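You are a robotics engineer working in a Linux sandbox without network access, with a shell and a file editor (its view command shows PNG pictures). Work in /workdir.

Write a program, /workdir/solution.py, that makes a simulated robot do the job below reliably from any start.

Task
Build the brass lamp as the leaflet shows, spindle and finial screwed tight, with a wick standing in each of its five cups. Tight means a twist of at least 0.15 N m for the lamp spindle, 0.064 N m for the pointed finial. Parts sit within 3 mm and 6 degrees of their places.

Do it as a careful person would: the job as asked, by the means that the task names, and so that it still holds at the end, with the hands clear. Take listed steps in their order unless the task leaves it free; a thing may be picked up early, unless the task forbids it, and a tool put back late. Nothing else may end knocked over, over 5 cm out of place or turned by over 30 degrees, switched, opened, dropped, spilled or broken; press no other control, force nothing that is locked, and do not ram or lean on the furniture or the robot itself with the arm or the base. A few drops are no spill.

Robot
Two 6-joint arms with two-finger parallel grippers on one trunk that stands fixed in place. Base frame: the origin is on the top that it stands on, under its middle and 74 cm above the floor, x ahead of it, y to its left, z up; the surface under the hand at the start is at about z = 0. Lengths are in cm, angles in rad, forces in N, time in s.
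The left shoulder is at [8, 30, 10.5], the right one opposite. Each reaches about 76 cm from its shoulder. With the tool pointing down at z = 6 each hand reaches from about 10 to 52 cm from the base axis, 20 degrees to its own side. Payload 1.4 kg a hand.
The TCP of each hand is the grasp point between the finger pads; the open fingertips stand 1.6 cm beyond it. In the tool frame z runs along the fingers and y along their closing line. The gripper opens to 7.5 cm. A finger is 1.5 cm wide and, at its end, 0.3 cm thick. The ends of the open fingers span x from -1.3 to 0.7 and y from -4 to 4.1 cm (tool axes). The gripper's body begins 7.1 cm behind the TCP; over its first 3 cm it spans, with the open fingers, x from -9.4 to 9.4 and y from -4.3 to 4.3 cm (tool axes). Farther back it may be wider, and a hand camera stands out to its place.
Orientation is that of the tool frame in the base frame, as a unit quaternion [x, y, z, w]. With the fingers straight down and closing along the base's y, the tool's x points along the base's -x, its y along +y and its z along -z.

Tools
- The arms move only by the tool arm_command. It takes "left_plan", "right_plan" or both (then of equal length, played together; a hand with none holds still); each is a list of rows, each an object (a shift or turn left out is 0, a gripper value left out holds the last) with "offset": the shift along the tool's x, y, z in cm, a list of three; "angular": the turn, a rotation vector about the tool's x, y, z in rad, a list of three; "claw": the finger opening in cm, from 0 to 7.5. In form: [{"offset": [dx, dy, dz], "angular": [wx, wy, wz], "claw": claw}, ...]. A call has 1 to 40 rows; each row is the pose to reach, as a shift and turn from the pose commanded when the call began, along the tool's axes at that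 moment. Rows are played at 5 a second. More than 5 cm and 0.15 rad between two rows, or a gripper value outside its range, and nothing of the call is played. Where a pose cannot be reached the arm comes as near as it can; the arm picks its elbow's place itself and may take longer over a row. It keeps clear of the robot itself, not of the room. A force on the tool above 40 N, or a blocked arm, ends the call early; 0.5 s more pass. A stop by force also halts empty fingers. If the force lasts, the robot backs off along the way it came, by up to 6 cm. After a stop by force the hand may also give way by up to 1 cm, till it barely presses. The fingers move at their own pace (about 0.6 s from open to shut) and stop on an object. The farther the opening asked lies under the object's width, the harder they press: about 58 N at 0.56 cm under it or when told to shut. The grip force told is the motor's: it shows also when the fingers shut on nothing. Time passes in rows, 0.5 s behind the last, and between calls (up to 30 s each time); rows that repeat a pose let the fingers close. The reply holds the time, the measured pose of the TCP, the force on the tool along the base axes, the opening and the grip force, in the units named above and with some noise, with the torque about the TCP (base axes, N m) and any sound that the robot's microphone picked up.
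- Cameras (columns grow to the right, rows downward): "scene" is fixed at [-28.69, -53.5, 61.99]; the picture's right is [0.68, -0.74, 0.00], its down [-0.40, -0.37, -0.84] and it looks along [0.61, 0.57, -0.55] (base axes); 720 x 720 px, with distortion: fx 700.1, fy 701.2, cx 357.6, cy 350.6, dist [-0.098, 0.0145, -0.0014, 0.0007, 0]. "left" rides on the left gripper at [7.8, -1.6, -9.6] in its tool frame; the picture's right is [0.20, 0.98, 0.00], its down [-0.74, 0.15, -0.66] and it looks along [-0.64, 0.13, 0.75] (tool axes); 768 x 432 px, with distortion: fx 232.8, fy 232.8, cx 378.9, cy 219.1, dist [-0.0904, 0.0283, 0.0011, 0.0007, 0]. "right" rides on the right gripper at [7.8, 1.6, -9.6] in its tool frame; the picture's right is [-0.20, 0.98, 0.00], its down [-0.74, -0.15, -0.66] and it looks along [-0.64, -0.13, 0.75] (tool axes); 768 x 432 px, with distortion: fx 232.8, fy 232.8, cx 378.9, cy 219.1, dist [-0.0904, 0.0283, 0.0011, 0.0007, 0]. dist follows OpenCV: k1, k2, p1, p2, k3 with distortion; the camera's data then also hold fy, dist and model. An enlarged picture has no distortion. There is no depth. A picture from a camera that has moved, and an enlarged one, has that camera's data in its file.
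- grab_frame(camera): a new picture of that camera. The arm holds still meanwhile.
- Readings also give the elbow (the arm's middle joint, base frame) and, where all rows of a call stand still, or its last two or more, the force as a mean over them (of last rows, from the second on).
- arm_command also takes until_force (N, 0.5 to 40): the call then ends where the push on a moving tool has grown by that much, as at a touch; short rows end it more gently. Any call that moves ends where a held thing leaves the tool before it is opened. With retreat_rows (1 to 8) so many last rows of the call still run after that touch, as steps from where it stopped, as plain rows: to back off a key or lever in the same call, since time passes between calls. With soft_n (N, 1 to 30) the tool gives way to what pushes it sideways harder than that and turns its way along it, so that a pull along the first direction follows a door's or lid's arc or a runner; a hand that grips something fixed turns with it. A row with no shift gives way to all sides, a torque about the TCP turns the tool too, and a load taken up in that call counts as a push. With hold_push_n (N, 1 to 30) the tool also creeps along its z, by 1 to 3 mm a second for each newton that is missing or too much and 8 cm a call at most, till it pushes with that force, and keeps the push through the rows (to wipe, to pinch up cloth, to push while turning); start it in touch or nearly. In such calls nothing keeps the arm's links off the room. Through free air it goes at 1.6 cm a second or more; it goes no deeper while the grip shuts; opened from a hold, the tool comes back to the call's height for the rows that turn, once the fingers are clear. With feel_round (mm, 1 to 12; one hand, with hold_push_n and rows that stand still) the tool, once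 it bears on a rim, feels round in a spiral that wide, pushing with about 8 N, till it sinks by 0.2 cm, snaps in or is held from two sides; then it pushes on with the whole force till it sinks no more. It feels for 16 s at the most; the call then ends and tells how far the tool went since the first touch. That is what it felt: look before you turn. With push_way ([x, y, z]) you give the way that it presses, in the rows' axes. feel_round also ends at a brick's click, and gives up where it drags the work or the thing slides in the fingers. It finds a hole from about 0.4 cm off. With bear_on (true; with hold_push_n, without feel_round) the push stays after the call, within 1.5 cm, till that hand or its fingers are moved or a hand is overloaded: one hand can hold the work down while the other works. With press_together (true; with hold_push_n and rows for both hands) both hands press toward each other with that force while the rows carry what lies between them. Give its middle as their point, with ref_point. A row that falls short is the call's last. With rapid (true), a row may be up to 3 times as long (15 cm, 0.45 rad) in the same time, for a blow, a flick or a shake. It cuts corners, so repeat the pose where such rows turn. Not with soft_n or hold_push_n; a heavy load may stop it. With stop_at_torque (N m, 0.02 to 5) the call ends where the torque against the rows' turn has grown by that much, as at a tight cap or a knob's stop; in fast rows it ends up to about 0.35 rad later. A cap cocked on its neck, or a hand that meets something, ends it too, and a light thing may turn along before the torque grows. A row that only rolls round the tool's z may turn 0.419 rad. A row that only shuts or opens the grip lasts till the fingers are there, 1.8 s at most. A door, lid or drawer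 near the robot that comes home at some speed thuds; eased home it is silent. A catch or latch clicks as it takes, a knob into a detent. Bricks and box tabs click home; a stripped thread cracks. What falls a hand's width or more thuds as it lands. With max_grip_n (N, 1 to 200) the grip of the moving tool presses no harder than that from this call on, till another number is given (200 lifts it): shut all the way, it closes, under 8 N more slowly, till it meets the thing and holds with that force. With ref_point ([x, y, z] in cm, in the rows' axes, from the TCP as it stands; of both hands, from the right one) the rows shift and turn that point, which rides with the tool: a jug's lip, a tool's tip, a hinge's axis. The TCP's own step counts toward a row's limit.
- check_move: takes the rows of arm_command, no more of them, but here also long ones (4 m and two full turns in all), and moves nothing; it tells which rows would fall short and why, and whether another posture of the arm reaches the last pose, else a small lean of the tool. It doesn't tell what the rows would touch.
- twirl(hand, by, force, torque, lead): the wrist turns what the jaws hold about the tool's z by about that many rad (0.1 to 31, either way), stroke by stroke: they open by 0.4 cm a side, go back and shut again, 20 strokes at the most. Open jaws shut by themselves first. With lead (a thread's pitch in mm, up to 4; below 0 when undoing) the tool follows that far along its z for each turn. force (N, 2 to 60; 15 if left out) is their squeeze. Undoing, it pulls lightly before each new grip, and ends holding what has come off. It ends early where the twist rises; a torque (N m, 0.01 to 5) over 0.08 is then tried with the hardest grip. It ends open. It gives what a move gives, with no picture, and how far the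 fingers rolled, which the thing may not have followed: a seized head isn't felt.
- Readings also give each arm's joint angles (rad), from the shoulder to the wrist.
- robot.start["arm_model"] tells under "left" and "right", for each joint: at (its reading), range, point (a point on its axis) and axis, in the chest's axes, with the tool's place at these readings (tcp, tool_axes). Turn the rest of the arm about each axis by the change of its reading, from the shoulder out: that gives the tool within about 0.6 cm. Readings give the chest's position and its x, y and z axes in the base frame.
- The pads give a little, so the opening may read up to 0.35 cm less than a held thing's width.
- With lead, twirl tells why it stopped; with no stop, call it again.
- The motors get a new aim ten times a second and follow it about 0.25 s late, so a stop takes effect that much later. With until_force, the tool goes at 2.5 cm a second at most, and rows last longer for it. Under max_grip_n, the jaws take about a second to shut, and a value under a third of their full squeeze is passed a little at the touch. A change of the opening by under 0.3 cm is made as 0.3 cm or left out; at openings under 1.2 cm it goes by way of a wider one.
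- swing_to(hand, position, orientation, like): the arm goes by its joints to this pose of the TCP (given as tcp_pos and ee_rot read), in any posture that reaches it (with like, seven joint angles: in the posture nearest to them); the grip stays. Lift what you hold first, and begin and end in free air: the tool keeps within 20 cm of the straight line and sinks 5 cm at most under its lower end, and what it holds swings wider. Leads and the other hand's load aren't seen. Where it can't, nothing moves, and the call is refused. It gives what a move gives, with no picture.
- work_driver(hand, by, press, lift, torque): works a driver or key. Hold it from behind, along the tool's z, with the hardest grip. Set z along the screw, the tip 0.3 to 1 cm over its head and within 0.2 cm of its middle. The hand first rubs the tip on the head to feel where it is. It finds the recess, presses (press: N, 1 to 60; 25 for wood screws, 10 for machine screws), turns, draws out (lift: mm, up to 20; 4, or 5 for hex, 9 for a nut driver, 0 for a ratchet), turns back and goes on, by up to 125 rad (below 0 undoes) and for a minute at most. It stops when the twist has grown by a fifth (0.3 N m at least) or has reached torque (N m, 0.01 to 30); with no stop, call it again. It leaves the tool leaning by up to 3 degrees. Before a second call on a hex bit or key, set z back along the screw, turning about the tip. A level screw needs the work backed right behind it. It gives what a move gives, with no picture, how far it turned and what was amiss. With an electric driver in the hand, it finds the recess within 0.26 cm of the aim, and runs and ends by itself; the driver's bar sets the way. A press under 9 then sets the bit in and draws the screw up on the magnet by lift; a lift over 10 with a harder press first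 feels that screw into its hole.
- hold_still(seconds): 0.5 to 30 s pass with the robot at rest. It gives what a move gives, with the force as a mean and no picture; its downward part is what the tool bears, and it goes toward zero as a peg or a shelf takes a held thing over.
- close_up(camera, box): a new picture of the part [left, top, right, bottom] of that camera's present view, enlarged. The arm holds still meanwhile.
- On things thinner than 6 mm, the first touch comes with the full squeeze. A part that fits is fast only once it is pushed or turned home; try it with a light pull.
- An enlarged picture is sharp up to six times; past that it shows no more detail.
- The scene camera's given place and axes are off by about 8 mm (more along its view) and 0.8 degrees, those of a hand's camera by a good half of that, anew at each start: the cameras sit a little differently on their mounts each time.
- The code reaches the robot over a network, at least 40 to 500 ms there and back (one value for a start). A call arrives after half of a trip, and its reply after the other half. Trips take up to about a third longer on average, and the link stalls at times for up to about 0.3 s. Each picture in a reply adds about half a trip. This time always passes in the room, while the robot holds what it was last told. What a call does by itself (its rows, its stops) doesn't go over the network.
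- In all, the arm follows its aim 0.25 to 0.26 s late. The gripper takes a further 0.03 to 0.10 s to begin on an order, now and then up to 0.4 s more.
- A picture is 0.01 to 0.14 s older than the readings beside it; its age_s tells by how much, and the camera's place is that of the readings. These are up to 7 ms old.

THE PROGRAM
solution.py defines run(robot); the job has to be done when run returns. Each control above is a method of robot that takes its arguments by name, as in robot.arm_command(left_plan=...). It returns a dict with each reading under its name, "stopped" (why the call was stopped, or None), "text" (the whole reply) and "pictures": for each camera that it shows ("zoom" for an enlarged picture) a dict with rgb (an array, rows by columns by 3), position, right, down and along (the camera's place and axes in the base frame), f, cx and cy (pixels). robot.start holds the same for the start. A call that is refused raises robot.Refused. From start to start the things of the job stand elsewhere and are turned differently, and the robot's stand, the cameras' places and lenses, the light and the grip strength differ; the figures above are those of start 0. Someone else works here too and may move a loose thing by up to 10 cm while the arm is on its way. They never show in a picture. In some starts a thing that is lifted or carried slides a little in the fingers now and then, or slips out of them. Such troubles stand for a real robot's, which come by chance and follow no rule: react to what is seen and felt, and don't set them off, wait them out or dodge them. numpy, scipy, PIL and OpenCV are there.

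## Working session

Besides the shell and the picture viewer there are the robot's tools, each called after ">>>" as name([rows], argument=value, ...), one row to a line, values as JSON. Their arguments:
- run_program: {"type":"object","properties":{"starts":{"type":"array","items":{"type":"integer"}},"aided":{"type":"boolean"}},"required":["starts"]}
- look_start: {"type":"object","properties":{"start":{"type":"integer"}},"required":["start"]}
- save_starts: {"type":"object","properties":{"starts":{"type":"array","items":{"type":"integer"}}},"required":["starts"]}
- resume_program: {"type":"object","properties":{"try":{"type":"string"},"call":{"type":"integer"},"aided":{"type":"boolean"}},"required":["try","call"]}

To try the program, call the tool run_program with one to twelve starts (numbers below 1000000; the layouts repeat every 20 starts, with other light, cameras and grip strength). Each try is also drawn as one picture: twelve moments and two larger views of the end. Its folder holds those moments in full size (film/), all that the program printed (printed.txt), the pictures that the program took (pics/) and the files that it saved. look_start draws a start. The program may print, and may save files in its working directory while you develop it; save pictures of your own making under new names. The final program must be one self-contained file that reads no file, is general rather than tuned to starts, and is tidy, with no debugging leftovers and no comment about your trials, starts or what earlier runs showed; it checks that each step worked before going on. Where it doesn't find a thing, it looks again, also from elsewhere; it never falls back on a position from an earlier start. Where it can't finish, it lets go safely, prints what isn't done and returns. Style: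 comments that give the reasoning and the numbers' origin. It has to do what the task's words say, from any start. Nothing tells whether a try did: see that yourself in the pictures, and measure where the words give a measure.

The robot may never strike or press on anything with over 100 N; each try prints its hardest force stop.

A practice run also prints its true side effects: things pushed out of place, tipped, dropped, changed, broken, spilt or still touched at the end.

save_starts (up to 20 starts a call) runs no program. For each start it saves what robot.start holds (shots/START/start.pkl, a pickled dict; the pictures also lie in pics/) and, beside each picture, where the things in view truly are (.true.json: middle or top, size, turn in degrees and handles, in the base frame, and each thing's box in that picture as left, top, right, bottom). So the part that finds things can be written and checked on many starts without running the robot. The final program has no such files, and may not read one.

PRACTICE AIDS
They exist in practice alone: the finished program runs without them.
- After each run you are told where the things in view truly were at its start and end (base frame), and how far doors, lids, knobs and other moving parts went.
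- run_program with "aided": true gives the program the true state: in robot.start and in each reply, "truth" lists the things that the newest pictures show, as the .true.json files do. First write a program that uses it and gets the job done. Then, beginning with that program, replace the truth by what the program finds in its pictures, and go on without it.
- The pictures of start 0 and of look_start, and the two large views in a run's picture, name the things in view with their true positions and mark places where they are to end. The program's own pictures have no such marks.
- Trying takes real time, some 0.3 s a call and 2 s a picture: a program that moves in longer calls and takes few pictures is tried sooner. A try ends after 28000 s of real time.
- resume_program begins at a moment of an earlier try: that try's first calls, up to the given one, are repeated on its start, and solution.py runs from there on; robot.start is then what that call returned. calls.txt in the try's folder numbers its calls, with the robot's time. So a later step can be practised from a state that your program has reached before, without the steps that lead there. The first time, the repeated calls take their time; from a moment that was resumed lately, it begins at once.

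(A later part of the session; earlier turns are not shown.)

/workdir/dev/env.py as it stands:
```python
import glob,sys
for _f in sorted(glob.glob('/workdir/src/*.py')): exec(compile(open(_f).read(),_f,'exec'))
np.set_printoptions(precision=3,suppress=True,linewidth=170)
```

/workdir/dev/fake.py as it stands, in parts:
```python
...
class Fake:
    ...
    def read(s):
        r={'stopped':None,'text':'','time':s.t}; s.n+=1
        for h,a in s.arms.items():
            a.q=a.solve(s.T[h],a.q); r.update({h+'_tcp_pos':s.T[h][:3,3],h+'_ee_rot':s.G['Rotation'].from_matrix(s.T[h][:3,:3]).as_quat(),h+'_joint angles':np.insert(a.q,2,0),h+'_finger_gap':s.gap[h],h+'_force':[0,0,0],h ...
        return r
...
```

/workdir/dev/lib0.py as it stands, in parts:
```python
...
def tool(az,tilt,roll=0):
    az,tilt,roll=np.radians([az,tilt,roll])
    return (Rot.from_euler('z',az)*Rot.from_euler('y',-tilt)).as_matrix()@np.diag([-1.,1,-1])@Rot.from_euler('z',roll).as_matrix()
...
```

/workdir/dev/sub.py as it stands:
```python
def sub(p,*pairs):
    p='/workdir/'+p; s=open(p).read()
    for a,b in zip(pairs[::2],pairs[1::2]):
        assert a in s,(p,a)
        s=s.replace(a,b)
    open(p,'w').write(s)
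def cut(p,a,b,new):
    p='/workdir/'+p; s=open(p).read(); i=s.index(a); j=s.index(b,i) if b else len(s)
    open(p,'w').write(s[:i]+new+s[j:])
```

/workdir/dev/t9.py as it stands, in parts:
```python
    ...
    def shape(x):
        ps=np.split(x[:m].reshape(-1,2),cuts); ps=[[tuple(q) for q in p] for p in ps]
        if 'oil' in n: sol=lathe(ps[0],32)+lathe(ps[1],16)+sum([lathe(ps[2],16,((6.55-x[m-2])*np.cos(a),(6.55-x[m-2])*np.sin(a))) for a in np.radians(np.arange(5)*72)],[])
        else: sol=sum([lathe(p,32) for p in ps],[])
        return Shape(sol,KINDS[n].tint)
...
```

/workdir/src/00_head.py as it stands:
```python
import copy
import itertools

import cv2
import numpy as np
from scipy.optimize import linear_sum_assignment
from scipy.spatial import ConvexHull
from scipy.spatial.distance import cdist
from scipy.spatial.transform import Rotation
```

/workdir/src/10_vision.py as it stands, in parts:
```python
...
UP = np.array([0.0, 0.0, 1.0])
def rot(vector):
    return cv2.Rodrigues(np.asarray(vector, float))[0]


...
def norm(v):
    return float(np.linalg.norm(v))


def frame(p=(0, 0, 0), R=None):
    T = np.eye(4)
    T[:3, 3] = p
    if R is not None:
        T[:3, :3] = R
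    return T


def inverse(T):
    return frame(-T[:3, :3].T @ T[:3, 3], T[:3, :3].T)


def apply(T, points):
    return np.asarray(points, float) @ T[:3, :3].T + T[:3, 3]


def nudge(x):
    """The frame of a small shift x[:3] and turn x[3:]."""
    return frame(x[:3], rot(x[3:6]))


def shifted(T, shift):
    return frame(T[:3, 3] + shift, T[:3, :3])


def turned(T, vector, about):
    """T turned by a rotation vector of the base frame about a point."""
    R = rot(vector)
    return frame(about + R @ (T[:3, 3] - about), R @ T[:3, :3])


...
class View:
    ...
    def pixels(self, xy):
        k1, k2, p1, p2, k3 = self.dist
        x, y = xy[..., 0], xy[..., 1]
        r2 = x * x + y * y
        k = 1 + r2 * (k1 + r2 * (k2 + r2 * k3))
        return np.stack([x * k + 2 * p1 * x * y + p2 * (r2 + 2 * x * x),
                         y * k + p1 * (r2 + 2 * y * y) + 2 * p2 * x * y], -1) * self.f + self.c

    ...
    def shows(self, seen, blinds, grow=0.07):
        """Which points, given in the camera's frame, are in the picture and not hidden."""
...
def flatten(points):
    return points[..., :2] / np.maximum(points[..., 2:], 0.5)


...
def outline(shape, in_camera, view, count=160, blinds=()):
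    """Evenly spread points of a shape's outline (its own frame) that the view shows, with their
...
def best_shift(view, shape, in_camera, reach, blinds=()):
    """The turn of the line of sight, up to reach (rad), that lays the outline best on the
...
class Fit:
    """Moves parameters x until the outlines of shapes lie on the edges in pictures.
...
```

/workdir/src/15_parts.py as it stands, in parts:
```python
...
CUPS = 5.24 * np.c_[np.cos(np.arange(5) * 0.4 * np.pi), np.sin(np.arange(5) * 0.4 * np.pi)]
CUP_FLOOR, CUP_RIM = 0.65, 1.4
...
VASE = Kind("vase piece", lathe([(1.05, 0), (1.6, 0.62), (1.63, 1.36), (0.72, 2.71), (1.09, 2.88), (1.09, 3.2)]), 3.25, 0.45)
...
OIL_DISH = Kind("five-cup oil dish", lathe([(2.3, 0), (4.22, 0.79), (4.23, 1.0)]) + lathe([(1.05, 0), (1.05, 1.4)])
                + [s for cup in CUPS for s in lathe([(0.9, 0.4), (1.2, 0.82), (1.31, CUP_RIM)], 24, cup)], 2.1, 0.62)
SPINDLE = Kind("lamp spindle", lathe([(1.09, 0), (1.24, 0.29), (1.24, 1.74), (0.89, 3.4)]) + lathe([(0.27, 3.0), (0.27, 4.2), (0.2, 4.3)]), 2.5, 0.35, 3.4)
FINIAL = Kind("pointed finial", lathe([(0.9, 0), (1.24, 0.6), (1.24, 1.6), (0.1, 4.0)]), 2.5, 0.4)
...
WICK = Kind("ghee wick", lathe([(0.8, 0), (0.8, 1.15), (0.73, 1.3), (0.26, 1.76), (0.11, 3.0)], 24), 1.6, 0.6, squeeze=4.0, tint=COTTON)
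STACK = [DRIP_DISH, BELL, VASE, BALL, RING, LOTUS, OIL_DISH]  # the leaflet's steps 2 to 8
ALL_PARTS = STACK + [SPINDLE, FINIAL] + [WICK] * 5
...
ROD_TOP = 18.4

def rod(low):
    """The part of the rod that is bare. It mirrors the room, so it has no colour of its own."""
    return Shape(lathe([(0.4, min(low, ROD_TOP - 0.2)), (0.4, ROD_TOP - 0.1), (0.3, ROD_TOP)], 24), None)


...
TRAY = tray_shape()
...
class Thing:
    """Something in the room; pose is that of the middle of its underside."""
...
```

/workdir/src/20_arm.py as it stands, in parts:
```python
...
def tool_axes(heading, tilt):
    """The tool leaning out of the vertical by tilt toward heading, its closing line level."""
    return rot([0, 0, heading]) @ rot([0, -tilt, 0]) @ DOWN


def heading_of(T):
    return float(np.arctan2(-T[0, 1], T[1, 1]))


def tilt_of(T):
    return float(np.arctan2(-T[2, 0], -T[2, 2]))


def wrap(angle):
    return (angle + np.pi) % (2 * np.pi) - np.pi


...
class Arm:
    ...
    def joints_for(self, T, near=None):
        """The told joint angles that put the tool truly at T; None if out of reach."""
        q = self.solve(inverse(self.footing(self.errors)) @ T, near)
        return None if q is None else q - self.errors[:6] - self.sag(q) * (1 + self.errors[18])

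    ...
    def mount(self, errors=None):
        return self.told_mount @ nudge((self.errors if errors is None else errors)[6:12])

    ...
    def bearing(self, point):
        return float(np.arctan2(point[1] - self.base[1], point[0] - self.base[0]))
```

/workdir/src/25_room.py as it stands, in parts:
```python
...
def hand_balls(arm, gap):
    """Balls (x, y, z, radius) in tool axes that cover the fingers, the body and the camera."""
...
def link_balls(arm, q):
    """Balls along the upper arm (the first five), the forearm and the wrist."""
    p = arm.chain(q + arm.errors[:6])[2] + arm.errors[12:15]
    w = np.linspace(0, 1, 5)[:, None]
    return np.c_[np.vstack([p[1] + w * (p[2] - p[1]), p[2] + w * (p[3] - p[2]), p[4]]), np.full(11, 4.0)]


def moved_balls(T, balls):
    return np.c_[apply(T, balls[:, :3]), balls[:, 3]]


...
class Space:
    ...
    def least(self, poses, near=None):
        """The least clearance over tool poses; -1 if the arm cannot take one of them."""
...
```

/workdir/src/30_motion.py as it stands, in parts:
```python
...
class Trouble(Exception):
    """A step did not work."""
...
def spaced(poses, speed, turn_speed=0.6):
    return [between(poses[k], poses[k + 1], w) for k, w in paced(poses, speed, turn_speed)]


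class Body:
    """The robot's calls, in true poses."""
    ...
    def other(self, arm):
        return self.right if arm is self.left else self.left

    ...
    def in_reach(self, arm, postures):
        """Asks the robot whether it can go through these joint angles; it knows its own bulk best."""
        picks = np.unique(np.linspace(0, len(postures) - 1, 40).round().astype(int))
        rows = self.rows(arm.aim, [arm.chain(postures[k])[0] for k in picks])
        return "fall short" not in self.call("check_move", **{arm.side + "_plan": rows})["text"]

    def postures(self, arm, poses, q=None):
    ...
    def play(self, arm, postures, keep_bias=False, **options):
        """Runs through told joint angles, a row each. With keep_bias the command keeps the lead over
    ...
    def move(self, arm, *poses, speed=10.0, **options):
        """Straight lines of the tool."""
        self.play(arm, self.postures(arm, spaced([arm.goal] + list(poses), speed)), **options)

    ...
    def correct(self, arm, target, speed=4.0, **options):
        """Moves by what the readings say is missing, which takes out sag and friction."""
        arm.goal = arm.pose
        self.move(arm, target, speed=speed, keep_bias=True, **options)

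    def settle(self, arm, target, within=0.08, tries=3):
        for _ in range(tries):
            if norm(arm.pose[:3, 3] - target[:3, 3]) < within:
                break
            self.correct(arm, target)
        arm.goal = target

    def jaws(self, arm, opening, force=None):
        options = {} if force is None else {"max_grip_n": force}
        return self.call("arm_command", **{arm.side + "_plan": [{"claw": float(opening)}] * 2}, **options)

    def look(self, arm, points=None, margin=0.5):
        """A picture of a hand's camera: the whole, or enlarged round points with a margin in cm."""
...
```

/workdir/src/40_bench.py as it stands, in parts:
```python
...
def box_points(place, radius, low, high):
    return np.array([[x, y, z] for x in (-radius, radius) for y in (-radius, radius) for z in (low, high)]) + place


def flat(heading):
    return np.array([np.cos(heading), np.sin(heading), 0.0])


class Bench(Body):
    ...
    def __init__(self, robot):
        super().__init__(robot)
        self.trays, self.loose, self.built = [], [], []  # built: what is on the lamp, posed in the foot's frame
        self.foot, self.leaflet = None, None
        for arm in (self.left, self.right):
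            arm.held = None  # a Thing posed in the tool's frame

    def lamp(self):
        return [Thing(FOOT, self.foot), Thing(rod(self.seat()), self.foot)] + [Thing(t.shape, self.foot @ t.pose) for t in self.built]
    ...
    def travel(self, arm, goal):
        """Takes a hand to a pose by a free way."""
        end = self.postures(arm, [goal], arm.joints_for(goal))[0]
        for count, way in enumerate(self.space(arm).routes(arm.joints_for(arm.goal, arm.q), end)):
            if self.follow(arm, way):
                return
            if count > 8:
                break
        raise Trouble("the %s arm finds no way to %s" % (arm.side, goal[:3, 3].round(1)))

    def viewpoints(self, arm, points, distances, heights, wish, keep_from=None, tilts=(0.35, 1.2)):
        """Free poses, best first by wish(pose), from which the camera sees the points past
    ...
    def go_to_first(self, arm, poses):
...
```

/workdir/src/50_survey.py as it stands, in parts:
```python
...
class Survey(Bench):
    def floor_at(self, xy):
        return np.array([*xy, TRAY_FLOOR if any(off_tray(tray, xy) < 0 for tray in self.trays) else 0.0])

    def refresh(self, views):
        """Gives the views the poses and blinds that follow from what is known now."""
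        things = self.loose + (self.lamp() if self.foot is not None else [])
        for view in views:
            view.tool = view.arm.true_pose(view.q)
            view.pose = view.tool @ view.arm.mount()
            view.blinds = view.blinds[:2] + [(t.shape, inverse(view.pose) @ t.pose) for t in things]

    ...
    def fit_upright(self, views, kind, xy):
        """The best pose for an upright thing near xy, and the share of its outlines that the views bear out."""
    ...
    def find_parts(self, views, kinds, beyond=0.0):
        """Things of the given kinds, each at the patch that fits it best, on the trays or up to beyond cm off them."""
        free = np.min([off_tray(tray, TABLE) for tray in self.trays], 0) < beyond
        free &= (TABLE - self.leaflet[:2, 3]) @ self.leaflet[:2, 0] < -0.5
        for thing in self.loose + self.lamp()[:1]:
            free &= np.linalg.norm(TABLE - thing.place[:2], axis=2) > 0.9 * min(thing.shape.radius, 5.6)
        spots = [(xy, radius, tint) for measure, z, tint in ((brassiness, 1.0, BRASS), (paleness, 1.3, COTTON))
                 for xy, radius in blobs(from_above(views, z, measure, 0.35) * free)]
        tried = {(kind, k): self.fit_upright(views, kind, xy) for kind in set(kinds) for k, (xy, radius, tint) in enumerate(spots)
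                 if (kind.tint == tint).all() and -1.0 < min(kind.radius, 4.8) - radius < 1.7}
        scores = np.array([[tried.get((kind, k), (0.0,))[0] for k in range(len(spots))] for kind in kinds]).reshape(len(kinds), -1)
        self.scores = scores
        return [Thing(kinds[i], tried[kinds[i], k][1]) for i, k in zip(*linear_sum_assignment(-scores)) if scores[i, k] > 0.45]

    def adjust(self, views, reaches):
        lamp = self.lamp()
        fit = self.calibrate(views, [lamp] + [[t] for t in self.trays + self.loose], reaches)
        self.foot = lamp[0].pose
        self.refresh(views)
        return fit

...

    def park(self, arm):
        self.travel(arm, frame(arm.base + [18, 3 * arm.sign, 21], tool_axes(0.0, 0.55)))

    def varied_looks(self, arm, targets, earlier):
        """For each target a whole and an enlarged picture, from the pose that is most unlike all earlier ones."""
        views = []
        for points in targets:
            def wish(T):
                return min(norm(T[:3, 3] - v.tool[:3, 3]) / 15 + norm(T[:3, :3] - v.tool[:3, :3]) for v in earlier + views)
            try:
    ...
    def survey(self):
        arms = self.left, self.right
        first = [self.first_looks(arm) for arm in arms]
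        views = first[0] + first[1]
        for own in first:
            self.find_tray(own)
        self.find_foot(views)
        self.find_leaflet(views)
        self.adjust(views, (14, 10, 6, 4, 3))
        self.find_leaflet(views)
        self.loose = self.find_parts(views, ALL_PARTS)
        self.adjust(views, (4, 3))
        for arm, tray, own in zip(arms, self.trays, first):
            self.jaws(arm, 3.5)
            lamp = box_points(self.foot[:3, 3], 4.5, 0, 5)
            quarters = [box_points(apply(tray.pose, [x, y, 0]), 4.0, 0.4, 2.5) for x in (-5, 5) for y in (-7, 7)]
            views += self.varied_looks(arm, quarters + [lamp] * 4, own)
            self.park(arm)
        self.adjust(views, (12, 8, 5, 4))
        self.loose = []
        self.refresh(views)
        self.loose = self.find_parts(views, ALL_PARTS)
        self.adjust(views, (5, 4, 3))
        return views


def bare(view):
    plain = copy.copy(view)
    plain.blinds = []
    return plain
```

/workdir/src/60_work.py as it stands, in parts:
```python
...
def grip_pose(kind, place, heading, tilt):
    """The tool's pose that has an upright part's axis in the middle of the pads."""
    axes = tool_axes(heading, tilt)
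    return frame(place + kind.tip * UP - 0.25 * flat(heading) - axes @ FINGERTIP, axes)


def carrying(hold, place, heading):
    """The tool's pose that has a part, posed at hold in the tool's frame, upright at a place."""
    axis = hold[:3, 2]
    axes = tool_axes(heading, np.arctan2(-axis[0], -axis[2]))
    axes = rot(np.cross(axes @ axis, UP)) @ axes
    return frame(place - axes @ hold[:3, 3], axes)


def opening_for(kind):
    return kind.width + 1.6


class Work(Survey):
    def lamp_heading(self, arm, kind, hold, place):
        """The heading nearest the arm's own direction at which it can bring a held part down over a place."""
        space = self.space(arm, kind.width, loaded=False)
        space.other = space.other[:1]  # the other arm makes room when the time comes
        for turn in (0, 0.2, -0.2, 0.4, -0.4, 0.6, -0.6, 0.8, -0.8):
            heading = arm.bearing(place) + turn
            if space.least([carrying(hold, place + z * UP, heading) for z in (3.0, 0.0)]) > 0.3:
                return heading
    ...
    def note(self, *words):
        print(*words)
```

```bash
cd /workdir; python3 - <<'E'
exec(open('dev/sub.py').read())
sub('src/50_survey.py','        self.scores = scores\n','',
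'''                return min(norm(T[:3, 3] - v.tool[:3, 3]) / 15 + norm(T[:3, :3] - v.tool[:3, :3]) for v in earlier + views)''',
'''                others = [v.tool for v in earlier + views] or [arm.home]
                return min(norm(T[:3, 3] - U[:3, 3]) / 15 + norm(T[:3, :3] - U[:3, :3]) for U in others)''',
'''        self.adjust(views, (5, 4, 3))
        return views
''','''        self.adjust(views, (5, 4, 3))

    def missing(self):
        kinds = list(ALL_PARTS)
        for thing in self.loose + self.built + [arm.held for arm in (self.left, self.right) if arm.held]:
            kinds.remove(thing.shape)
        return kinds

    def arms_for(self, point):
        """Both arms, the one whose base is nearer first."""
        return sorted((self.left, self.right), key=lambda arm: norm(arm.base[:2] - point[:2]))

    def look_round(self, centre):
        """Looks at the table round a point from three sides, forgets what is gone and notes what has come."""
        arm = self.arms_for(centre)[0]
        self.park(self.other(arm))
        self.jaws(arm, 3.5, 200)
        views = self.varied_looks(arm, [box_points(self.floor_at(centre[:2]), 5.5, 0, 2)] * 3, [])
        self.refresh(views)
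        for thing in list(self.loose):
            middle = [thing.place + thing.shape.middle]
            if norm(thing.place[:2] - centre[:2]) < 14 and sum(v.shows(apply(inverse(v.pose), middle), v.blinds[:2])[0] for v in views) >= 3:
                support, pose = self.fit_upright(views, thing.shape, thing.place[:2])
                self.note("round", thing.shape.name, support)
                if support < 0.4:
                    self.loose.remove(thing)
        self.refresh(views)
        if views and self.missing():
            self.loose += self.find_parts(views, self.missing(), np.inf)

    def search(self, hint=None):
        """Looks for all that is missing, beginning at hint, or else with the trays."""
        spots = [apply(tray.pose, [x, y, 0])[:2] for x in (-6, 6) for y in (-8, 8) for tray in self.trays]
        if hint is not None:
            rings = [hint[:2] + r * flat(a)[:2] for r, count in ((0, 1), (9, 5), (19, 9)) for a in np.arange(count) * 2 * np.pi / count]
            spots = [xy for xy in rings if xy[0] > 8 and (xy - self.leaflet[:2, 3]) @ self.leaflet[:2, 0] < 0] + spots
        for xy in spots:
            if not self.missing():
                break
            self.note("search", xy, [k.name for k in self.missing()])
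            self.look_round(xy)
''',
'''    def park(self, arm):
        self.travel(arm, frame(arm.base + [18, 3 * arm.sign, 21], tool_axes(0.0, 0.55)))
''','''    def park(self, arm):
        rest = frame(arm.base + [18, 3 * arm.sign, 21], tool_axes(0.0, 0.55))
        if norm(arm.goal[:3, 3] - rest[:3, 3]) > 0.5:
            self.travel(arm, rest)
        arm.watching = False
''')
sub('src/40_bench.py','''            arm.held = None  # a Thing posed in the tool's frame
''','''            arm.held = None  # a Thing posed in the tool's frame
            arm.watching = False
''','''        end = self.postures(arm, [goal], arm.joints_for(goal))[0]
''','''        end = self.postures(arm, [goal], arm.joints_for(goal))[0]
        arm.watching = False
''')
cut('src/60_work.py','class Work(Survey):',None,'''HOVER = 5.0  # over the tallest loose part, the spindle
CLEAR = 0.45  # share of an outline with a clear edge by it that counts as having seen the thing


class Gone(Trouble):
    """A thing is not where it was."""

    def __init__(self, thing):
        super().__init__("the %s is not where it was" % thing.shape.name)
        self.thing = thing


class Hands(Survey):
    def lamp_heading(self, arm, kind, hold, place, enough=0.5):
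        """The heading nearest the arm's own direction at which it can bring a held part down over a place."""
        space = self.space(arm, kind.width + 1.0, loaded=False)
        space.other = space.other[:1]  # the other arm makes room when the time comes
        for turn in sorted(np.arange(-1.5, 1.51, 0.15), key=abs):
            heading = arm.bearing(place) + turn
            if space.least([carrying(hold, place + z * UP, heading) for z in (0.6, 2.0, 4.0)]) > enough:
                return heading
        return None

    def grasps(self, arm, thing, goal, best_tilt):
        """Ways to take an upright thing that also let it be brought to goal, the best first."""
        kind, found = thing.shape, []
        space = self.space(arm, opening_for(kind), without=thing)
        space.other = space.other[:1]
        for tilt in np.radians([46, 42, 38, 34, 30, 26, 22, 16]):
            if self.lamp_heading(arm, kind, inverse(grip_pose(kind, np.zeros(3), 0.0, tilt)), goal) is None:
                continue
            for turn in np.radians(np.arange(-132, 133, 12)):
                G = grip_pose(kind, thing.place, arm.bearing(thing.place) + turn, tilt)
                # The fingertips have to go near the floor, so the test is made with them a little higher.
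                room = space.least([shifted(G, z * UP) for z in (0.6, HOVER)])
                if room > 0.55:
                    found.append((3 * min(room, 0.85) - 0.3 * abs(turn) - 1.5 * abs(tilt - best_tilt), G))
        return [G for _, G in sorted(found, key=lambda pair: -pair[0])]

    def look_at(self, arm, thing, T=None, margin=0.5):
        view = self.look(arm, apply(thing.pose if T is None else T, thing.shape.points[::4]), margin)
        view.blinds += [(t.shape, inverse(view.pose) @ t.pose) for t in self.loose + self.lamp() if t is not thing]
        return view

    def check_round(self, arm):
        """Makes sure that the loose things near the hand still stand where they did."""
        view = self.look(arm)
        self.refresh([view])
        for thing in self.loose:
            if norm(thing.place - view.pose[:3, 3]) < 25:
                fit = Fit([(view, thing.shape)], lambda x: [inverse(view.pose) @ shifted(thing.pose, x)], np.zeros(3), [0.3, 0.3, 0.15], (6, 4, 3), count=60)
                self.note("near", thing.shape.name, fit.points[0], fit.support[0])
                if fit.points[0] >= 25 and fit.support[0] < 0.2:
                    raise Gone(thing)

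    def check_place(self, arm, thing, reach=0.5):
        """Measures an upright thing afresh from where the hand is."""
        view = self.look_at(arm, thing, margin=reach + 0.3)
        before = inverse(view.pose) @ thing.pose
        seen, _ = best_shift(view, thing.shape, before, reach / norm(before[:3, 3]))
        start = (view.pose @ seen)[:3, 3] - thing.place
        fit = Fit([(view, thing.shape)], lambda x: [inverse(view.pose) @ shifted(thing.pose, x[:3]) @ frame(R=rot(x[3] * UP))],
                  np.zeros(4), [0.3, 0.3, 0.1, 0.1], (10, 7, 5, 4), x=np.r_[start, 0])
        self.note("place", thing.shape.name, fit.x, fit.support, fit.points)
        if fit.support[0] < CLEAR:
            raise Gone(thing)
        thing.pose = shifted(thing.pose, fit.x[:3]) @ frame(R=rot(fit.x[3] * UP))

    def check_hold(self, arm):
        """Measures how the part lies between the fingers, which leave it free only to slide along the
        pads and to swing about the closing line. Tells by how much that has changed."""
        held = arm.held
        if arm.gap < held.shape.width - 1.0:
            raise Trouble("the %s is not between the fingers" % held.shape.name)
        view = self.look_at(arm, held, arm.pose @ held.pose, 0.9)
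        best = None
        for start in ([0, 0, 0], [0.4, 0.4, 0], [0, 0, 0.25], [0, 0, -0.25], [-0.4, 0.4, 0], [0.4, -0.4, 0], [0.8, 0.8, 0]):
            fit = Fit([(view, held.shape)], lambda x: [inverse(arm.mount()) @ slid(held, x)], np.zeros(7),
                      [0.3, 0.1, 0.3, 0.015, 0.1, 0.015, 0.1], (20, 14, 10, 7, 5, 4), x=[start[0], 0, start[1], 0, start[2], 0, 0])
            if best is None or fit.support[0] > best.support[0] + 0.05:
                best = fit
            if best.support[0] > 0.75:
                break
        self.note("hold", held.shape.name, best.x, best.support, best.points, arm.gap)
        if best.support[0] < CLEAR:
            raise Trouble("the %s does not lie in the fingers as it should" % held.shape.name)
        held.pose = slid(held, best.x)
        return norm(best.x[:3]) + 2 * abs(best.x[4])

    def hover(self, arm, grasps):
        """Goes over the first of the grasps that there is a way to."""
        for G in grasps[:8]:
            try:
                self.travel(arm, shifted(G, HOVER * UP))
            except Stopped:
                raise
            except Trouble:
                continue
            if self.in_reach(arm, self.postures(arm, spaced([arm.goal, G], 10.0))):
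                return G
        raise Trouble("the %s arm finds no way to the part" % arm.side)

    def pick(self, arm, thing, grasps):
        kind = thing.shape
        self.jaws(arm, opening_for(kind), 200)
        G = self.hover(arm, grasps)
        heading, tilt = heading_of(G), tilt_of(G)
        self.note("grasp", kind.name, np.degrees([heading, tilt]))
        self.check_round(arm)
        for height in (1.0, 0.0):
            self.check_place(arm, thing)
            G = grip_pose(kind, thing.place, heading, tilt)
            self.correct(arm, shifted(G, height * UP))
        self.settle(arm, G)
        hold = inverse(arm.pose) @ thing.pose
        hold[:3, 3] -= [0, apply(hold, [0, 0, kind.tip])[1], 0]  # the fingers centre it
        self.jaws(arm, 0.0, kind.squeeze)
        self.loose.remove(thing)
        arm.held, arm.taken = Thing(kind, hold), G
        self.move(arm, shifted(G, HOVER * UP), speed=6.0)
        self.check_hold(arm)

    def let_go(self, arm, opening):
        self.jaws(arm, min(opening, 7.5))
        arm.held = None

    def watch(self, worker):
        """Puts the other hand where its camera sees the top of the lamp across the worker's line of sight."""
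        arm, top = self.other(worker), self.foot[:3, 3] + ROD_TOP * UP
        if arm.watching:
            return
        self.park(worker)
        self.jaws(arm, 7.5, 200)
        heading, hand = worker.bearing(top), hand_balls(worker, 5.0)[::2]
        poses = [grip_pose(VASE, top + z * UP, heading + turn, 0.65) for z, turn in ((3, 0), (-8, 0), (0, 0.9), (0, -0.9))]
        room = np.vstack([np.vstack([moved_balls(T, hand), link_balls(worker, q)])
                          for T, q in ((T, worker.joints_for(T)) for T in poses) if q is not None])

        def wish(T):
            way = (top - (T @ arm.mount())[:3, 3]) * [1, 1, 0]
            return abs(np.cross(flat(heading), way)[2]) / norm(way) - norm(way) / 50
        self.go_to_first(arm, self.viewpoints(arm, box_points(top, 4.0, -3, 4), (20, 38), (ROD_TOP + 1.5, ROD_TOP + 7), wish, room))
        arm.watching = True

    def fit_lamp(self, views, marks, part, pose, spread, yaws=(0.0,)):
        """Fits the lamp's place and turn, by some of its things (marks), together with one part.
        pose(x, lamp) is that part's pose for parameters x of the given spread. Gives x, the lamp's
        pose as the first view has it, and the support of the part and of the marks in each view."""
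        size, shapes = len(spread), [part] + [t.shape for t in marks]
        sights = [(view, shape) for view in views for shape in shapes]
        local = [inverse(self.foot) @ t.pose for t in marks]
        others = [t for t in self.lamp() if t.shape is not part and not any(t.shape is s for s in shapes)]
        others += [t for t in self.lamp() if t.shape is WICK and part is WICK and t is not part]

        def lamp(x):
            return shifted(self.foot, x[size:size + 3]) @ frame(R=rot(x[size + 3] * UP))

        def poses(x):
            # The two arms' own measures of the room differ by a millimetre or two.
            cameras = [inverse(shifted(view.pose, k * x[-3:])) for k, view in enumerate(views)]
            return [C @ T for C in cameras for T in [pose(x[:size], lamp(x))] + [lamp(x) @ L for L in local]]

        def blinds(x, k):
            first, now = k - k % len(shapes), poses(x)
            camera = now[first + 1] @ inverse(local[0]) @ inverse(self.foot)
            return [(shapes[j], now[first + j]) for j in range(len(shapes)) if first + j != k] + [(t.shape, camera @ t.pose) for t in others]
        best = None
        for yaw in yaws:
            prior = np.r_[np.zeros(size + 3), yaw, np.zeros(3)]
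            fit = Fit(sights, poses, prior, np.r_[spread, [0.2] * 3, 0.1, [0.2] * 3], (20, 14, 10, 7, 5, 4), blinds=blinds)
            if best is None or fit.support @ fit.points > best.support @ best.points:
                best = fit
        self.note("lamp", part.name, best.x, best.support, best.points)
        self.drawn(sights, poses(best.x))
        good, count = ((best.support * best.points).reshape(len(views), -1), best.points.reshape(len(views), -1))
        return (best.x[:size], lamp(best.x), good[:, 0] / np.maximum(count[:, 0], 15), good[:, 1:].sum(1) / np.maximum(count[:, 1:].sum(1), 15))

    def follow_lamp(self, pose):
        self.foot = shifted(pose, -pose[2, 3] * UP)

    def aim(self, arm, target, marks):
        """Measures, with both cameras, the held part's hold and where a point of the lamp (given in the
        foot's frame) lies in this arm's own measure."""
        held = arm.held
        points = np.vstack([apply(arm.pose, held.points[::4]), box_points(apply(self.foot, target), 0.8, -2.5, 0)]
                           + [t.points[::4] for t in marks if t.shape is OIL_DISH])
        views = [self.look(a, points, 0.4) for a in (arm, self.other(arm))]
        x, lamp, own, seen = self.fit_lamp(views, marks, held.shape, lambda x, _: views[0].tool @ slid(held, x), [0.15, 0.04, 0.15, 0.01, 0.04, 0.01, 0.1])
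        if own[0] < CLEAR:
            raise Trouble("the %s does not lie in the fingers as it did" % held.shape.name)
        if seen.max() < CLEAR:
            raise Trouble("the lamp is not where it was")
        held.pose = slid(held, x)
        self.follow_lamp(lamp)
        return apply(lamp, target)

    def inspect(self, arms, part, above=0.0, yaws=(0.0,)):
        """How far a part of the lamp stands off its place (cm) and leans (degrees); None if it is not seen
        there. above: how much higher it is expected."""
        lamp = self.lamp()
        own = lamp[2 + self.built.index(part)]
        marks = [t for t in lamp if t is not own and t.shape is not WICK and t.points[:, 2].max() > own.place[2] - 3.0]
        points = np.vstack([own.points[::4], own.points[::4] + above * UP, box_points(own.place, 1.5, -2.0, 0)]
                           + [t.points[::4] for t in marks if t.shape is OIL_DISH and len(yaws) > 1])
        views = [self.look(arm, points, 0.6) for arm in arms]
        x, pose, seen, _ = self.fit_lamp(views, marks, part.shape, lambda x, lamp: lamp @ shifted(part.pose, above * UP) @ nudge(np.r_[x, 0]),
                                         [0.15, 0.15, 0.3, 0.04, 0.04], yaws)
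        if seen.max() < CLEAR:
            return None
        self.follow_lamp(pose)
        return x[:3] + above * UP, float(np.degrees(norm(x[3:])))
''')
sub('src/60_work.py','''def opening_for(kind):''','''def slid(held, x):
    """A held thing's pose, shifted by x[:3], turned by x[3:6] about the pinch and by x[6] about its own axis."""
    pinch = apply(held.pose, [0, 0, held.shape.tip + 0.4])
    return shifted(turned(held.pose, x[3:6], pinch), x[:3]) @ frame(R=rot(x[6] * UP))


def opening_for(kind):''')
E
cat > src/70_job.py <<'E'


# --------------------------------------------------------------------------- the job
class Thread:
    """A screwed part: the top of the stud that it goes on, how far over its seat it stands when the
    thread begins, the pitch, the twist asked for, and the grips that are tried to give that."""

    def __init__(self, top, run, pitch, twist, grips):
        self.top, self.run, self.pitch, self.twist, self.grips = top, run, pitch, twist, grips


# The pads slip at about 0.0095 N m for each newton of grip, so the grip doses the twist. The whole
# lamp turns on the table from about 0.3 N m on.
THREADS = {SPINDLE: Thread(ROD_TOP, 0.75, 0.125, 0.15, (18, 24, 28, 34, 42)),
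           FINIAL: Thread(21.3, 0.6, 0.1, 0.064, (12, 15, 18, 22, 27))}
RUNNING_GRIP = 7.0


class Job(Hands):
    def fetch(self, kind, goal, best_tilt):
        """Picks up a part of a kind, such that it can be brought to goal. Gives the arm."""
        if not any(t.shape is kind for t in self.loose):
            self.search()
        things = sorted((t for t in self.loose if t.shape is kind), key=lambda t: norm(t.place[:2] - goal[:2]))
        if not things:
            raise Trouble("the %s is not found" % kind.name)
        for choice in (0, 1):
            for thing in things:
                arm = self.arms_for(thing.place)[choice]
                grasps = self.grasps(arm, thing, goal, best_tilt)
                if grasps:
                    self.watch(arm)
                    self.pick(arm, thing, grasps)
                    return arm
        raise Trouble("there is no way to take the %s" % kind.name)

    def bring(self, arm, place):
        """Carries the held part to 3 cm over a place. Gives the hand's heading there."""
        heading = self.lamp_heading(arm, arm.held.shape, arm.held.pose, place, 0.3)
        if heading is None:
            raise Trouble("the %s cannot be brought to its place as it is held" % arm.held.shape.name)
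        self.travel(arm, carrying(arm.held.pose, place + 3.0 * UP, heading))
        self.check_hold(arm)
        return heading

    def line_up(self, arm, heading, target, marks):
        """Brings the held part to 3 mm over a point of the lamp. Gives that point in the arm's own measure."""
        self.correct(arm, carrying(arm.held.pose, apply(self.foot, target) + 1.0 * UP, heading))
        place = self.aim(arm, target, marks())
        self.correct(arm, carrying(arm.held.pose, place + 0.4 * UP, heading))
        self.settle(arm, carrying(arm.held.pose, place + 0.3 * UP, heading))
        return place

    def sink(self, arm, pose, speed=1.5):
        """A careful step down. Gives by how much the hand has been held up."""
        self.correct(arm, pose, speed=speed)
        lag = arm.pose[2, 3] - arm.goal[2, 3]
        self.note("sink", arm.pose[:3, 3] - arm.goal[:3, 3], arm.force)
        return lag

    def back_off(self, arm):
        self.move(arm, shifted(arm.goal, 1.5 * UP), shifted(arm.goal, 2.0 * UP - 4.5 * flat(heading_of(arm.goal))), speed=6.0)

    def stack(self, kind):
        """Slides a part down the rod."""
        # The farther the hand leans, the lower it can go before its body meets the rod's top.
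        arm = self.fetch(kind, apply(self.foot, ROD_TOP * UP), 0.8 if self.seat() < 6 else 0.6)
        heading = self.bring(arm, apply(self.foot, ROD_TOP * UP))

        def at(z):
            return carrying(arm.held.pose, np.r_[top[:2], z], heading)
        for _ in range(4):
            top = self.line_up(arm, heading, ROD_TOP * UP, lambda: self.lamp()[1:2])
            if all(self.sink(arm, at(top[2] - depth)) < 0.55 for depth in (0.2, 0.6, 1.0)) and self.check_hold(arm) < 0.4:
                break
            self.note("blocked")
            self.correct(arm, at(top[2] + 1.5))
            self.check_hold(arm)
        else:
            raise Trouble("the %s does not go onto the rod" % kind.name)
        space, low = self.space(arm, opening_for(kind), loaded=False), self.seat() + 0.15
        while space.least([at(low)]) < 0.5 and low < top[2] - 1.2:
            low += 0.2
        for z in np.linspace(top[2] - 1.0, low, int((top[2] - 1.0 - low) / 2.5) + 2)[1:]:
            if self.sink(arm, at(z), 4.0) > 0.55:
                break
        self.note("low", low - self.seat())
        pose = arm.pose @ arm.held.pose
        self.let_go(arm, opening_for(kind))
        if kind is OIL_DISH:  # the lamp's frame turns with the only part that is not round
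            self.foot = frame(self.foot[:3, 3], rot(np.arctan2(pose[1, 0], pose[0, 0]) * UP))
        self.built.append(Thing(kind, frame(self.seat() * UP)))
        self.back_off(arm)
        found = self.inspect([arm], self.built[-1])
        self.note("seated", kind.name, found)

    def sweep(self, arm, kind, place, tilt):
        """The headings between which the hand can swing round a part on the lamp, the higher first."""
        space, middle, ends = self.space(arm, kind.width + 1.2, loaded=False), arm.bearing(place), []
        for way in (1, -1):
            turn = 0.0
            while turn < 1.1 and space.least([grip_pose(kind, place + z * UP, middle + way * (turn + 0.1), tilt) for z in (0.25, 0.9)]) > 0.3:
                turn += 0.05
            ends.append(middle + way * turn)
        return ends

    def stroke(self, arm, kind, place, tilt, headings, grip, advance):
        """Grips at the first heading and swings round the part's axis to the second, so that the part
        turns clockwise, and lets go. Gives the twist read at the end."""
        start = grip_pose(kind, place, headings[0], tilt)
        self.move(arm, start)
        self.settle(arm, start, 0.12, 2)
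        self.jaws(arm, 0.0, grip)
        if abs(arm.gap - kind.width) > 0.5:
            raise Trouble("the %s is not between the fingers" % kind.name)
        steps = np.linspace(0, 1, 12)[1:]
        self.move(arm, *[grip_pose(kind, place - w * advance * UP, headings[0] + w * (headings[1] - headings[0]), tilt) for w in steps], keep_bias=True)
        twist = arm.torque[2]
        self.note("stroke", grip, arm.pose[:3, 3] - arm.goal[:3, 3], arm.force, twist, arm.gap)
        self.jaws(arm, kind.width + 1.1)
        return twist

    def screw(self, kind):
        """Sets a part on its stud and screws it tight."""
        thread, seat = THREADS[kind], self.seat()
        arm = self.fetch(kind, apply(self.foot, thread.top * UP), 0.75)
        heading = self.bring(arm, apply(self.foot, thread.top * UP))
        watcher = self.other(arm)
        for _ in range(4):
            top = self.line_up(arm, heading, thread.top * UP, lambda: self.lamp()[1:2] if kind is SPINDLE else self.lamp()[-1:])
            for depth in np.arange(0.0, thread.top - seat - thread.run + 0.7, 0.2):
                if self.sink(arm, carrying(arm.held.pose, top - depth * UP, heading)) > 0.22 and arm.force[2] > 3:
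                    break
            under = self.aim(arm, seat * UP, self.lamp()[-1:])
            off = (arm.pose @ arm.held.pose)[:3, 3] - under
            self.note("entered", off)
            if off[2] < thread.run + 0.18 and norm(off[:2]) < 0.3:
                break
            self.correct(arm, carrying(arm.held.pose, top + 1.5 * UP, heading))
        else:
            raise Trouble("the %s does not go onto its thread" % kind.name)
        axis = np.r_[top[:2], under[2]]
        tilt = max(np.radians([38, 42, 46, 50, 54]), key=lambda tilt: -np.diff(self.sweep(arm, kind, axis, tilt))[0] - abs(tilt - 0.8))
        high, low = self.sweep(arm, kind, axis, tilt)
        self.note("sweep", np.degrees([tilt, high, low, heading]))
        # The first turn is made under the push, so that the thread catches.
        last = max(low, heading - 0.8)
        self.move(arm, *[turned(arm.goal, w * (last - heading) * UP, axis) for w in np.linspace(0, 1, 7)[1:]], keep_bias=True)
        self.let_go(arm, kind.width + 1.1)
        self.built.append(Thing(kind, frame(seat * UP)))
        advance, gap, free = thread.pitch * (high - low) / (2 * np.pi), thread.run, []
        for _ in range(14):
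            for _ in range(int(np.clip(gap / advance, 2, 5))):
                free.append(self.stroke(arm, kind, axis + gap * UP, tilt, (high, low), RUNNING_GRIP, advance))
                gap = max(gap - advance, 0.0)
            found = self.inspect([watcher], self.built[-1], gap)
            self.note("gap", gap, found)
            if found is None:
                raise Trouble("the %s is not seen on its thread" % kind.name)
            gap = max(found[0][2], 0.0)
            if gap < 0.1:
                break
        rest = np.median(free[:10])
        middle = (high + low) / 2
        for _ in range(12):
            twist = self.stroke(arm, kind, axis, tilt, (high, low), thread.grips[0], 0.05) - rest
            if twist > 0.0095 * thread.grips[0] / 2:
                break
        for grip in thread.grips[1:]:
            twists = [self.stroke(arm, kind, axis, tilt, (middle + 0.25, middle - 0.25), grip, 0.1) - rest for _ in range(2)]
            if min(twists) > 1.25 * thread.twist + 0.02:
                break
        else:
            raise Trouble("the %s does not get tight" % kind.name)
        self.note("tight", kind.name, rest, twists)
        self.back_off(arm)
        found = self.inspect([arm, watcher], self.built[-1], 0.0, np.radians([0, -24, 24]))
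        self.note("seated", kind.name, found)

    def set_wick(self, cup):
        floor = np.r_[cup, next(t for t in self.built if t.shape is OIL_DISH).place[2] + CUP_FLOOR]
        arm = self.fetch(WICK, apply(self.foot, floor), 0.6)
        heading = self.bring(arm, apply(self.foot, floor))
        # The fingertips do not fit into the cup beside the wick, so they stop just over its rim.
        place = self.line_up(arm, heading, floor + (CUP_RIM - CUP_FLOOR) * UP, lambda: [t for t in self.lamp() if t.shape is OIL_DISH])
        target = carrying(arm.held.pose, place - (CUP_RIM - CUP_FLOOR - 0.25) * UP, heading)
        self.sink(arm, shifted(target, 0.3 * UP))
        self.sink(arm, target)
        self.let_go(arm, WICK.width + 1.0)
        self.built.append(Thing(WICK, frame(floor)))
        self.move(arm, shifted(arm.goal, 3.5 * UP), speed=4.0, keep_bias=True)
        found = self.inspect([arm, self.other(arm)], self.built[-1])
        self.note("seated", "wick", found)

    def recover(self, trouble):
        for arm in (self.left, self.right):
            if arm.held:
                hint = (arm.pose @ arm.held.pose)[:3, 3]
                if "left the tool" not in str(trouble) and arm.gap > arm.held.shape.width - 1.0:
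                    raise trouble
                self.let_go(arm, 5.0)
                self.move(arm, shifted(arm.goal, 3.0 * UP))
                return self.search(hint)
        if isinstance(trouble, Gone):
            self.loose.remove(trouble.thing)
            arm = min((self.left, self.right), key=lambda arm: norm(arm.goal[:3, 3] - trouble.thing.place))
            self.move(arm, shifted(arm.goal, max(HOVER + 2 - arm.goal[2, 3], 0.5) * UP))
            return self.search(trouble.thing.place)
        raise trouble

    def attempt(self, step, argument):
        for _ in range(4):
            try:
                return step(argument)
            except Trouble as trouble:
                self.note("TROUBLE", trouble)
                self.recover(trouble)
        raise Trouble("too many tries")

    def build(self):
        self.survey()
        self.search()
        self.note("SURVEYED", len(self.loose))
        for kind in STACK:
            self.attempt(self.stack, kind)
        for kind in THREADS:
            self.attempt(self.screw, kind)
        for cup in sorted(CUPS, key=lambda cup: -norm(apply(self.foot, [*cup, 0]) - self.right.base)):
            self.attempt(self.set_wick, cup)
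        for arm in (self.right, self.left):
            self.park(arm)


def run(robot):
    job = Job(robot)
    try:
        job.build()
    except Trouble as trouble:
        print("Not done:", trouble)
E
cat > dev/logger.py <<'E'
import pickle as _pk, time as _time, traceback as _tb
np.set_printoptions(precision=2,suppress=True,linewidth=250)
LOG=[]; NOTES=[]; _T0=_time.time()
_call=Body.call
def _now():
    for l in LOG[::-1]:
        if 'time' in l[2]: return l[2]['time']
    return 0
def _logged(self,name,**k):
    r=_call(self,name,**k)
    LOG.append((name,k,{a:b for a,b in r.items() if a!='pictures'},{c:{a:b for a,b in p.items() if a!='rgb'} for c,p in r.get('pictures',{}).items()}))
    if r['stopped']: _note(self,'STOP',name,r['stopped'][:90])
    for line in r['text'].split('\n'):
        if 'heard' in line: _note(self,'HEARD',line)
    return r
Body.call=_logged
def _note(self,*w):
    s='%d %.0fs '%(len(LOG),_now())+' '.join('%.2f'%x if isinstance(x,(float,np.floating)) else str(x) for x in w); NOTES.append(s)
    with open('notes.txt','a') as f: f.write(s+'\n')
    if w[0].isupper() and w[0]!='SURVEYED': print(s[:150])
Body.note=_note
def _drawn(self,sights,poses):
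    ims={}
    for (v,s),C in zip(sights,poses):
        im=ims.setdefault(id(v),v.rgb[:,:,::-1].astype(np.uint8).copy())
        p,n=outline(s,C,v,120)
        if len(p):
            for u in v.pixels(flatten(apply(C,p))): cv2.circle(im,tuple((u*16).astype(int).tolist()),12,(0,255,0),-1,cv2.LINE_AA,4)
    cv2.imwrite('fit_%04d.jpg'%len(LOG),np.hstack([i[::-1,::-1] for i in ims.values()]))
Body.drawn=_drawn
_run=run
def run(robot):
    try: _run(robot)
    except Exception: print(_tb.format_exc()[-700:])
    finally:
        print('calls',len(LOG),'sim %.0f real %.0f cpu %.0f'%(_now(),_time.time()-_T0,_time.process_time()))
        _pk.dump(LOG,open('log.pkl','wb'))
        _pk.dump({k:(v if k!='pictures' else {c:{a:b for a,b in p.items() if a!='rgb'} for c,p in v.items()}) for k,v in robot.start.items()},open('start.pkl','wb'))
E
grep -n "def between" -A6 src/30_motion.py | head -3
```

```text
10:def between(A, B, w):
11-    """The pose a share w of the way from A to B: a straight line, turning evenly about the vertical."""
12-    turn = wrap(heading_of(B) - heading_of(A))
```

```bash
cd /workdir; python3 - <<'E'
exec(open('dev/sub.py').read())
sub('src/00_head.py','import itertools\n','import functools\nimport itertools\n')
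sub('src/15_parts.py','def rod(low):','@functools.cache\ndef rod(low):')
sub('src/60_work.py','''        others = [t for t in self.lamp() if t.shape is not part and not any(t.shape is s for s in shapes)]
        others += [t for t in self.lamp() if t.shape is WICK and part is WICK and t is not part]
''','''        whole = [(t.shape, inverse(self.foot) @ t.pose) for t in self.lamp()]
''','''            first, now = k - k % len(shapes), poses(x)
            camera = now[first + 1] @ inverse(local[0]) @ inverse(self.foot)
            return [(shapes[j], now[first + j]) for j in range(len(shapes)) if first + j != k] + [(t.shape, camera @ t.pose) for t in others]
''','''            first, now = k - k % len(shapes), poses(x)
            foot = now[first + 1] @ inverse(local[0])
            return [(part, now[first])] + [(shape, foot @ L) for shape, L in whole]
''')
sub('src/70_job.py','''        start = grip_pose(kind, place, headings[0], tilt)
        self.move(arm, start)
        self.settle(arm, start, 0.12, 2)
''','''        def arc(first, last, drop):
            return [grip_pose(kind, place - w * drop * UP, first + w * (last - first), tilt) for w in np.linspace(0, 1, 12)[1:]]
        back = arc(headings[0] + wrap(heading_of(arm.goal) - headings[0]), headings[0], 0.0)
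        self.move(arm, *back)
        self.settle(arm, back[-1], 0.12, 2)
''','''        steps = np.linspace(0, 1, 12)[1:]
        self.move(arm, *[grip_pose(kind, place - w * advance * UP, headings[0] + w * (headings[1] - headings[0]), tilt) for w in steps], keep_bias=True)
''','''        self.move(arm, *arc(*headings, advance), keep_bias=True)
''')
E
cat > dev/t11.py <<'E'
exec(open('/workdir/dev/env.py').read())
import time,json,traceback
exec(open('/workdir/dev/fake.py').read())
KINDS={k.name:k for k in ALL_PARTS}
def layout(n):
    import pickle
    T={}
    L=[t for f in glob.glob(f'/workdir/shots/{n}/pics/*.true.json') for t in (lambda j:j if isinstance(j,list) else j.get('things',j))(json.load(open(f)))]
    for f in glob.glob(f'/workdir/runs/01[34]_start{n}/log.pkl'): L+=[t for l in pickle.load(open(f,'rb')) for t in l[2].get('truth') or []]
    for t in L: T.setdefault((t['name'],tuple(np.round(np.array(t['centre'][:2])/1.5))),t)
    return list(T.values())
class J(Job):
    def survey(s):
        for t in layout(s.n):
            P=frame([*t['centre'][:2],0],rot(np.radians(t['yaw'])*UP))
            if t['name']=='red tray':
                y=(t['yaw']+45)%90-45; s.trays.append(Thing(TRAY,frame(P[:3,3],rot(np.radians(y)*UP))))
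            elif t['name']=='lamp foot': s.foot=P
            elif t['name'] in KINDS and not any(u.shape is KINDS[t['name']] and norm(u.place[:2]-P[:2,3])<2 for u in s.loose): s.loose.append(Thing(KINDS[t['name']],shifted(P,.4*UP)))
        s.leaflet=frame([max(t.place[0] for t in s.trays+[Thing(None,s.foot)])+13.5,3,0])
        for a in(s.left,s.right): s.play(a,[a.joints_for(T) for T in spaced([a.goal,frame(a.base+[18,3*a.sign,21],tool_axes(0,.55))],10)])
    def search(s,*a): pass
    def check_round(s,*a): pass
    def check_place(s,*a): pass
    def check_hold(s,*a): return 0
    def aim(s,arm,target,marks):
        if abs(target[2]-s.seat())<.01 and s.seat()>16: arm.held.pose=inverse(arm.pose)@frame(apply(s.foot,target)+.6*UP)
        return apply(s.foot,target)
    def inspect(s,arms,part,above=0,yaws=0): return np.array([0,0,above]),0
    def jaws(s,arm,o,f=None):
        super().jaws(arm,o,f)
        if o==0: s.robot.gap[arm.side]=arm.gap=min(arm.gap+1.6,9)-(1.1 if arm.goal[2,3]>15 else 1.6); arm.torque=np.array([0,0,(f-7)*.02])
    def stroke(s,arm,kind,place,tilt,headings,grip,advance):
        s.k=getattr(s,'k',0)+1
        if s.k%8==1: super().stroke(arm,kind,place,tilt,headings,grip,advance)
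        return (grip-7)*.02
    def note(s,*w):
        if w[0] in('grasp',): s.out.append('%s %d/%d'%(w[1][:4],*w[2]))
        if w[0]=='sweep': s.out.append('sweep t%d %d'%(w[1][0],w[1][1]-w[1][2]))
        if w[0]=='low': s.out.append('(%.1f)'%w[1])
        if w[0]=='TROUBLE': s.out.append('TROUBLE %s'%w[1])
    def bring(s,arm,place):
        h=super().bring(arm,place)
        if arm.held.shape is WICK: s.out.append('>%d'%np.degrees(h))
        return h
for n in map(int,sys.argv[1:]):
    r=Fake(n,globals()); t=time.time(); j=J(r); j.n=n; j.out=[]
    try: j.build()
    except Trouble as e: j.out.append('FAIL %s'%e)
    print(n,'%.0fs sim %.0f'%(time.time()-t,r.t),' '.join(j.out),flush=True)
E
export OMP_NUM_THREADS=1; head -c 400 shots/3/pics/000_scene.true.json; echo; timeout 500 python3 dev/t11.py 3 2>&1 | tail -20
```

```text
{"time_s": 0.0, "things": [{"name": "lamp foot", "centre": [33.3, 1.9, 9.2], "size": [11.2, 11.2, 18.4], "yaw": 37.0, "tilt": 0, "foot_top_z": [0.0, 18.4], "box": [307, 276, 385, 354]}, {"name": "drip dish", "centre": [33.8, 34.3, 1.2], "size": [9.9, 9.9, 1.6], "yaw": -88.0, "tilt": 0, "foot_top_z": [0.4, 2.0], "box": [92, 254, 160, 320]}, {"name": "bell piece", "centre": [24.4, 19.5, 1.5], "size"
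3 9s sim 325 drip 8/46 (4.0) bell -17/46 (1.4) vase -19/34 (2.1) flut 41/34 (0.2) wide 16/34 (0.2) lotu -11/34 (0.2) five 0/34 (0.2) lamp 12/38 sweep t46 126 poin 28/42 sweep t46 114 TROUBLE the right arm cannot reach [28.3  2.6 24.4] FAIL the right arm cannot reach [28.3  2.6 24.4]
```

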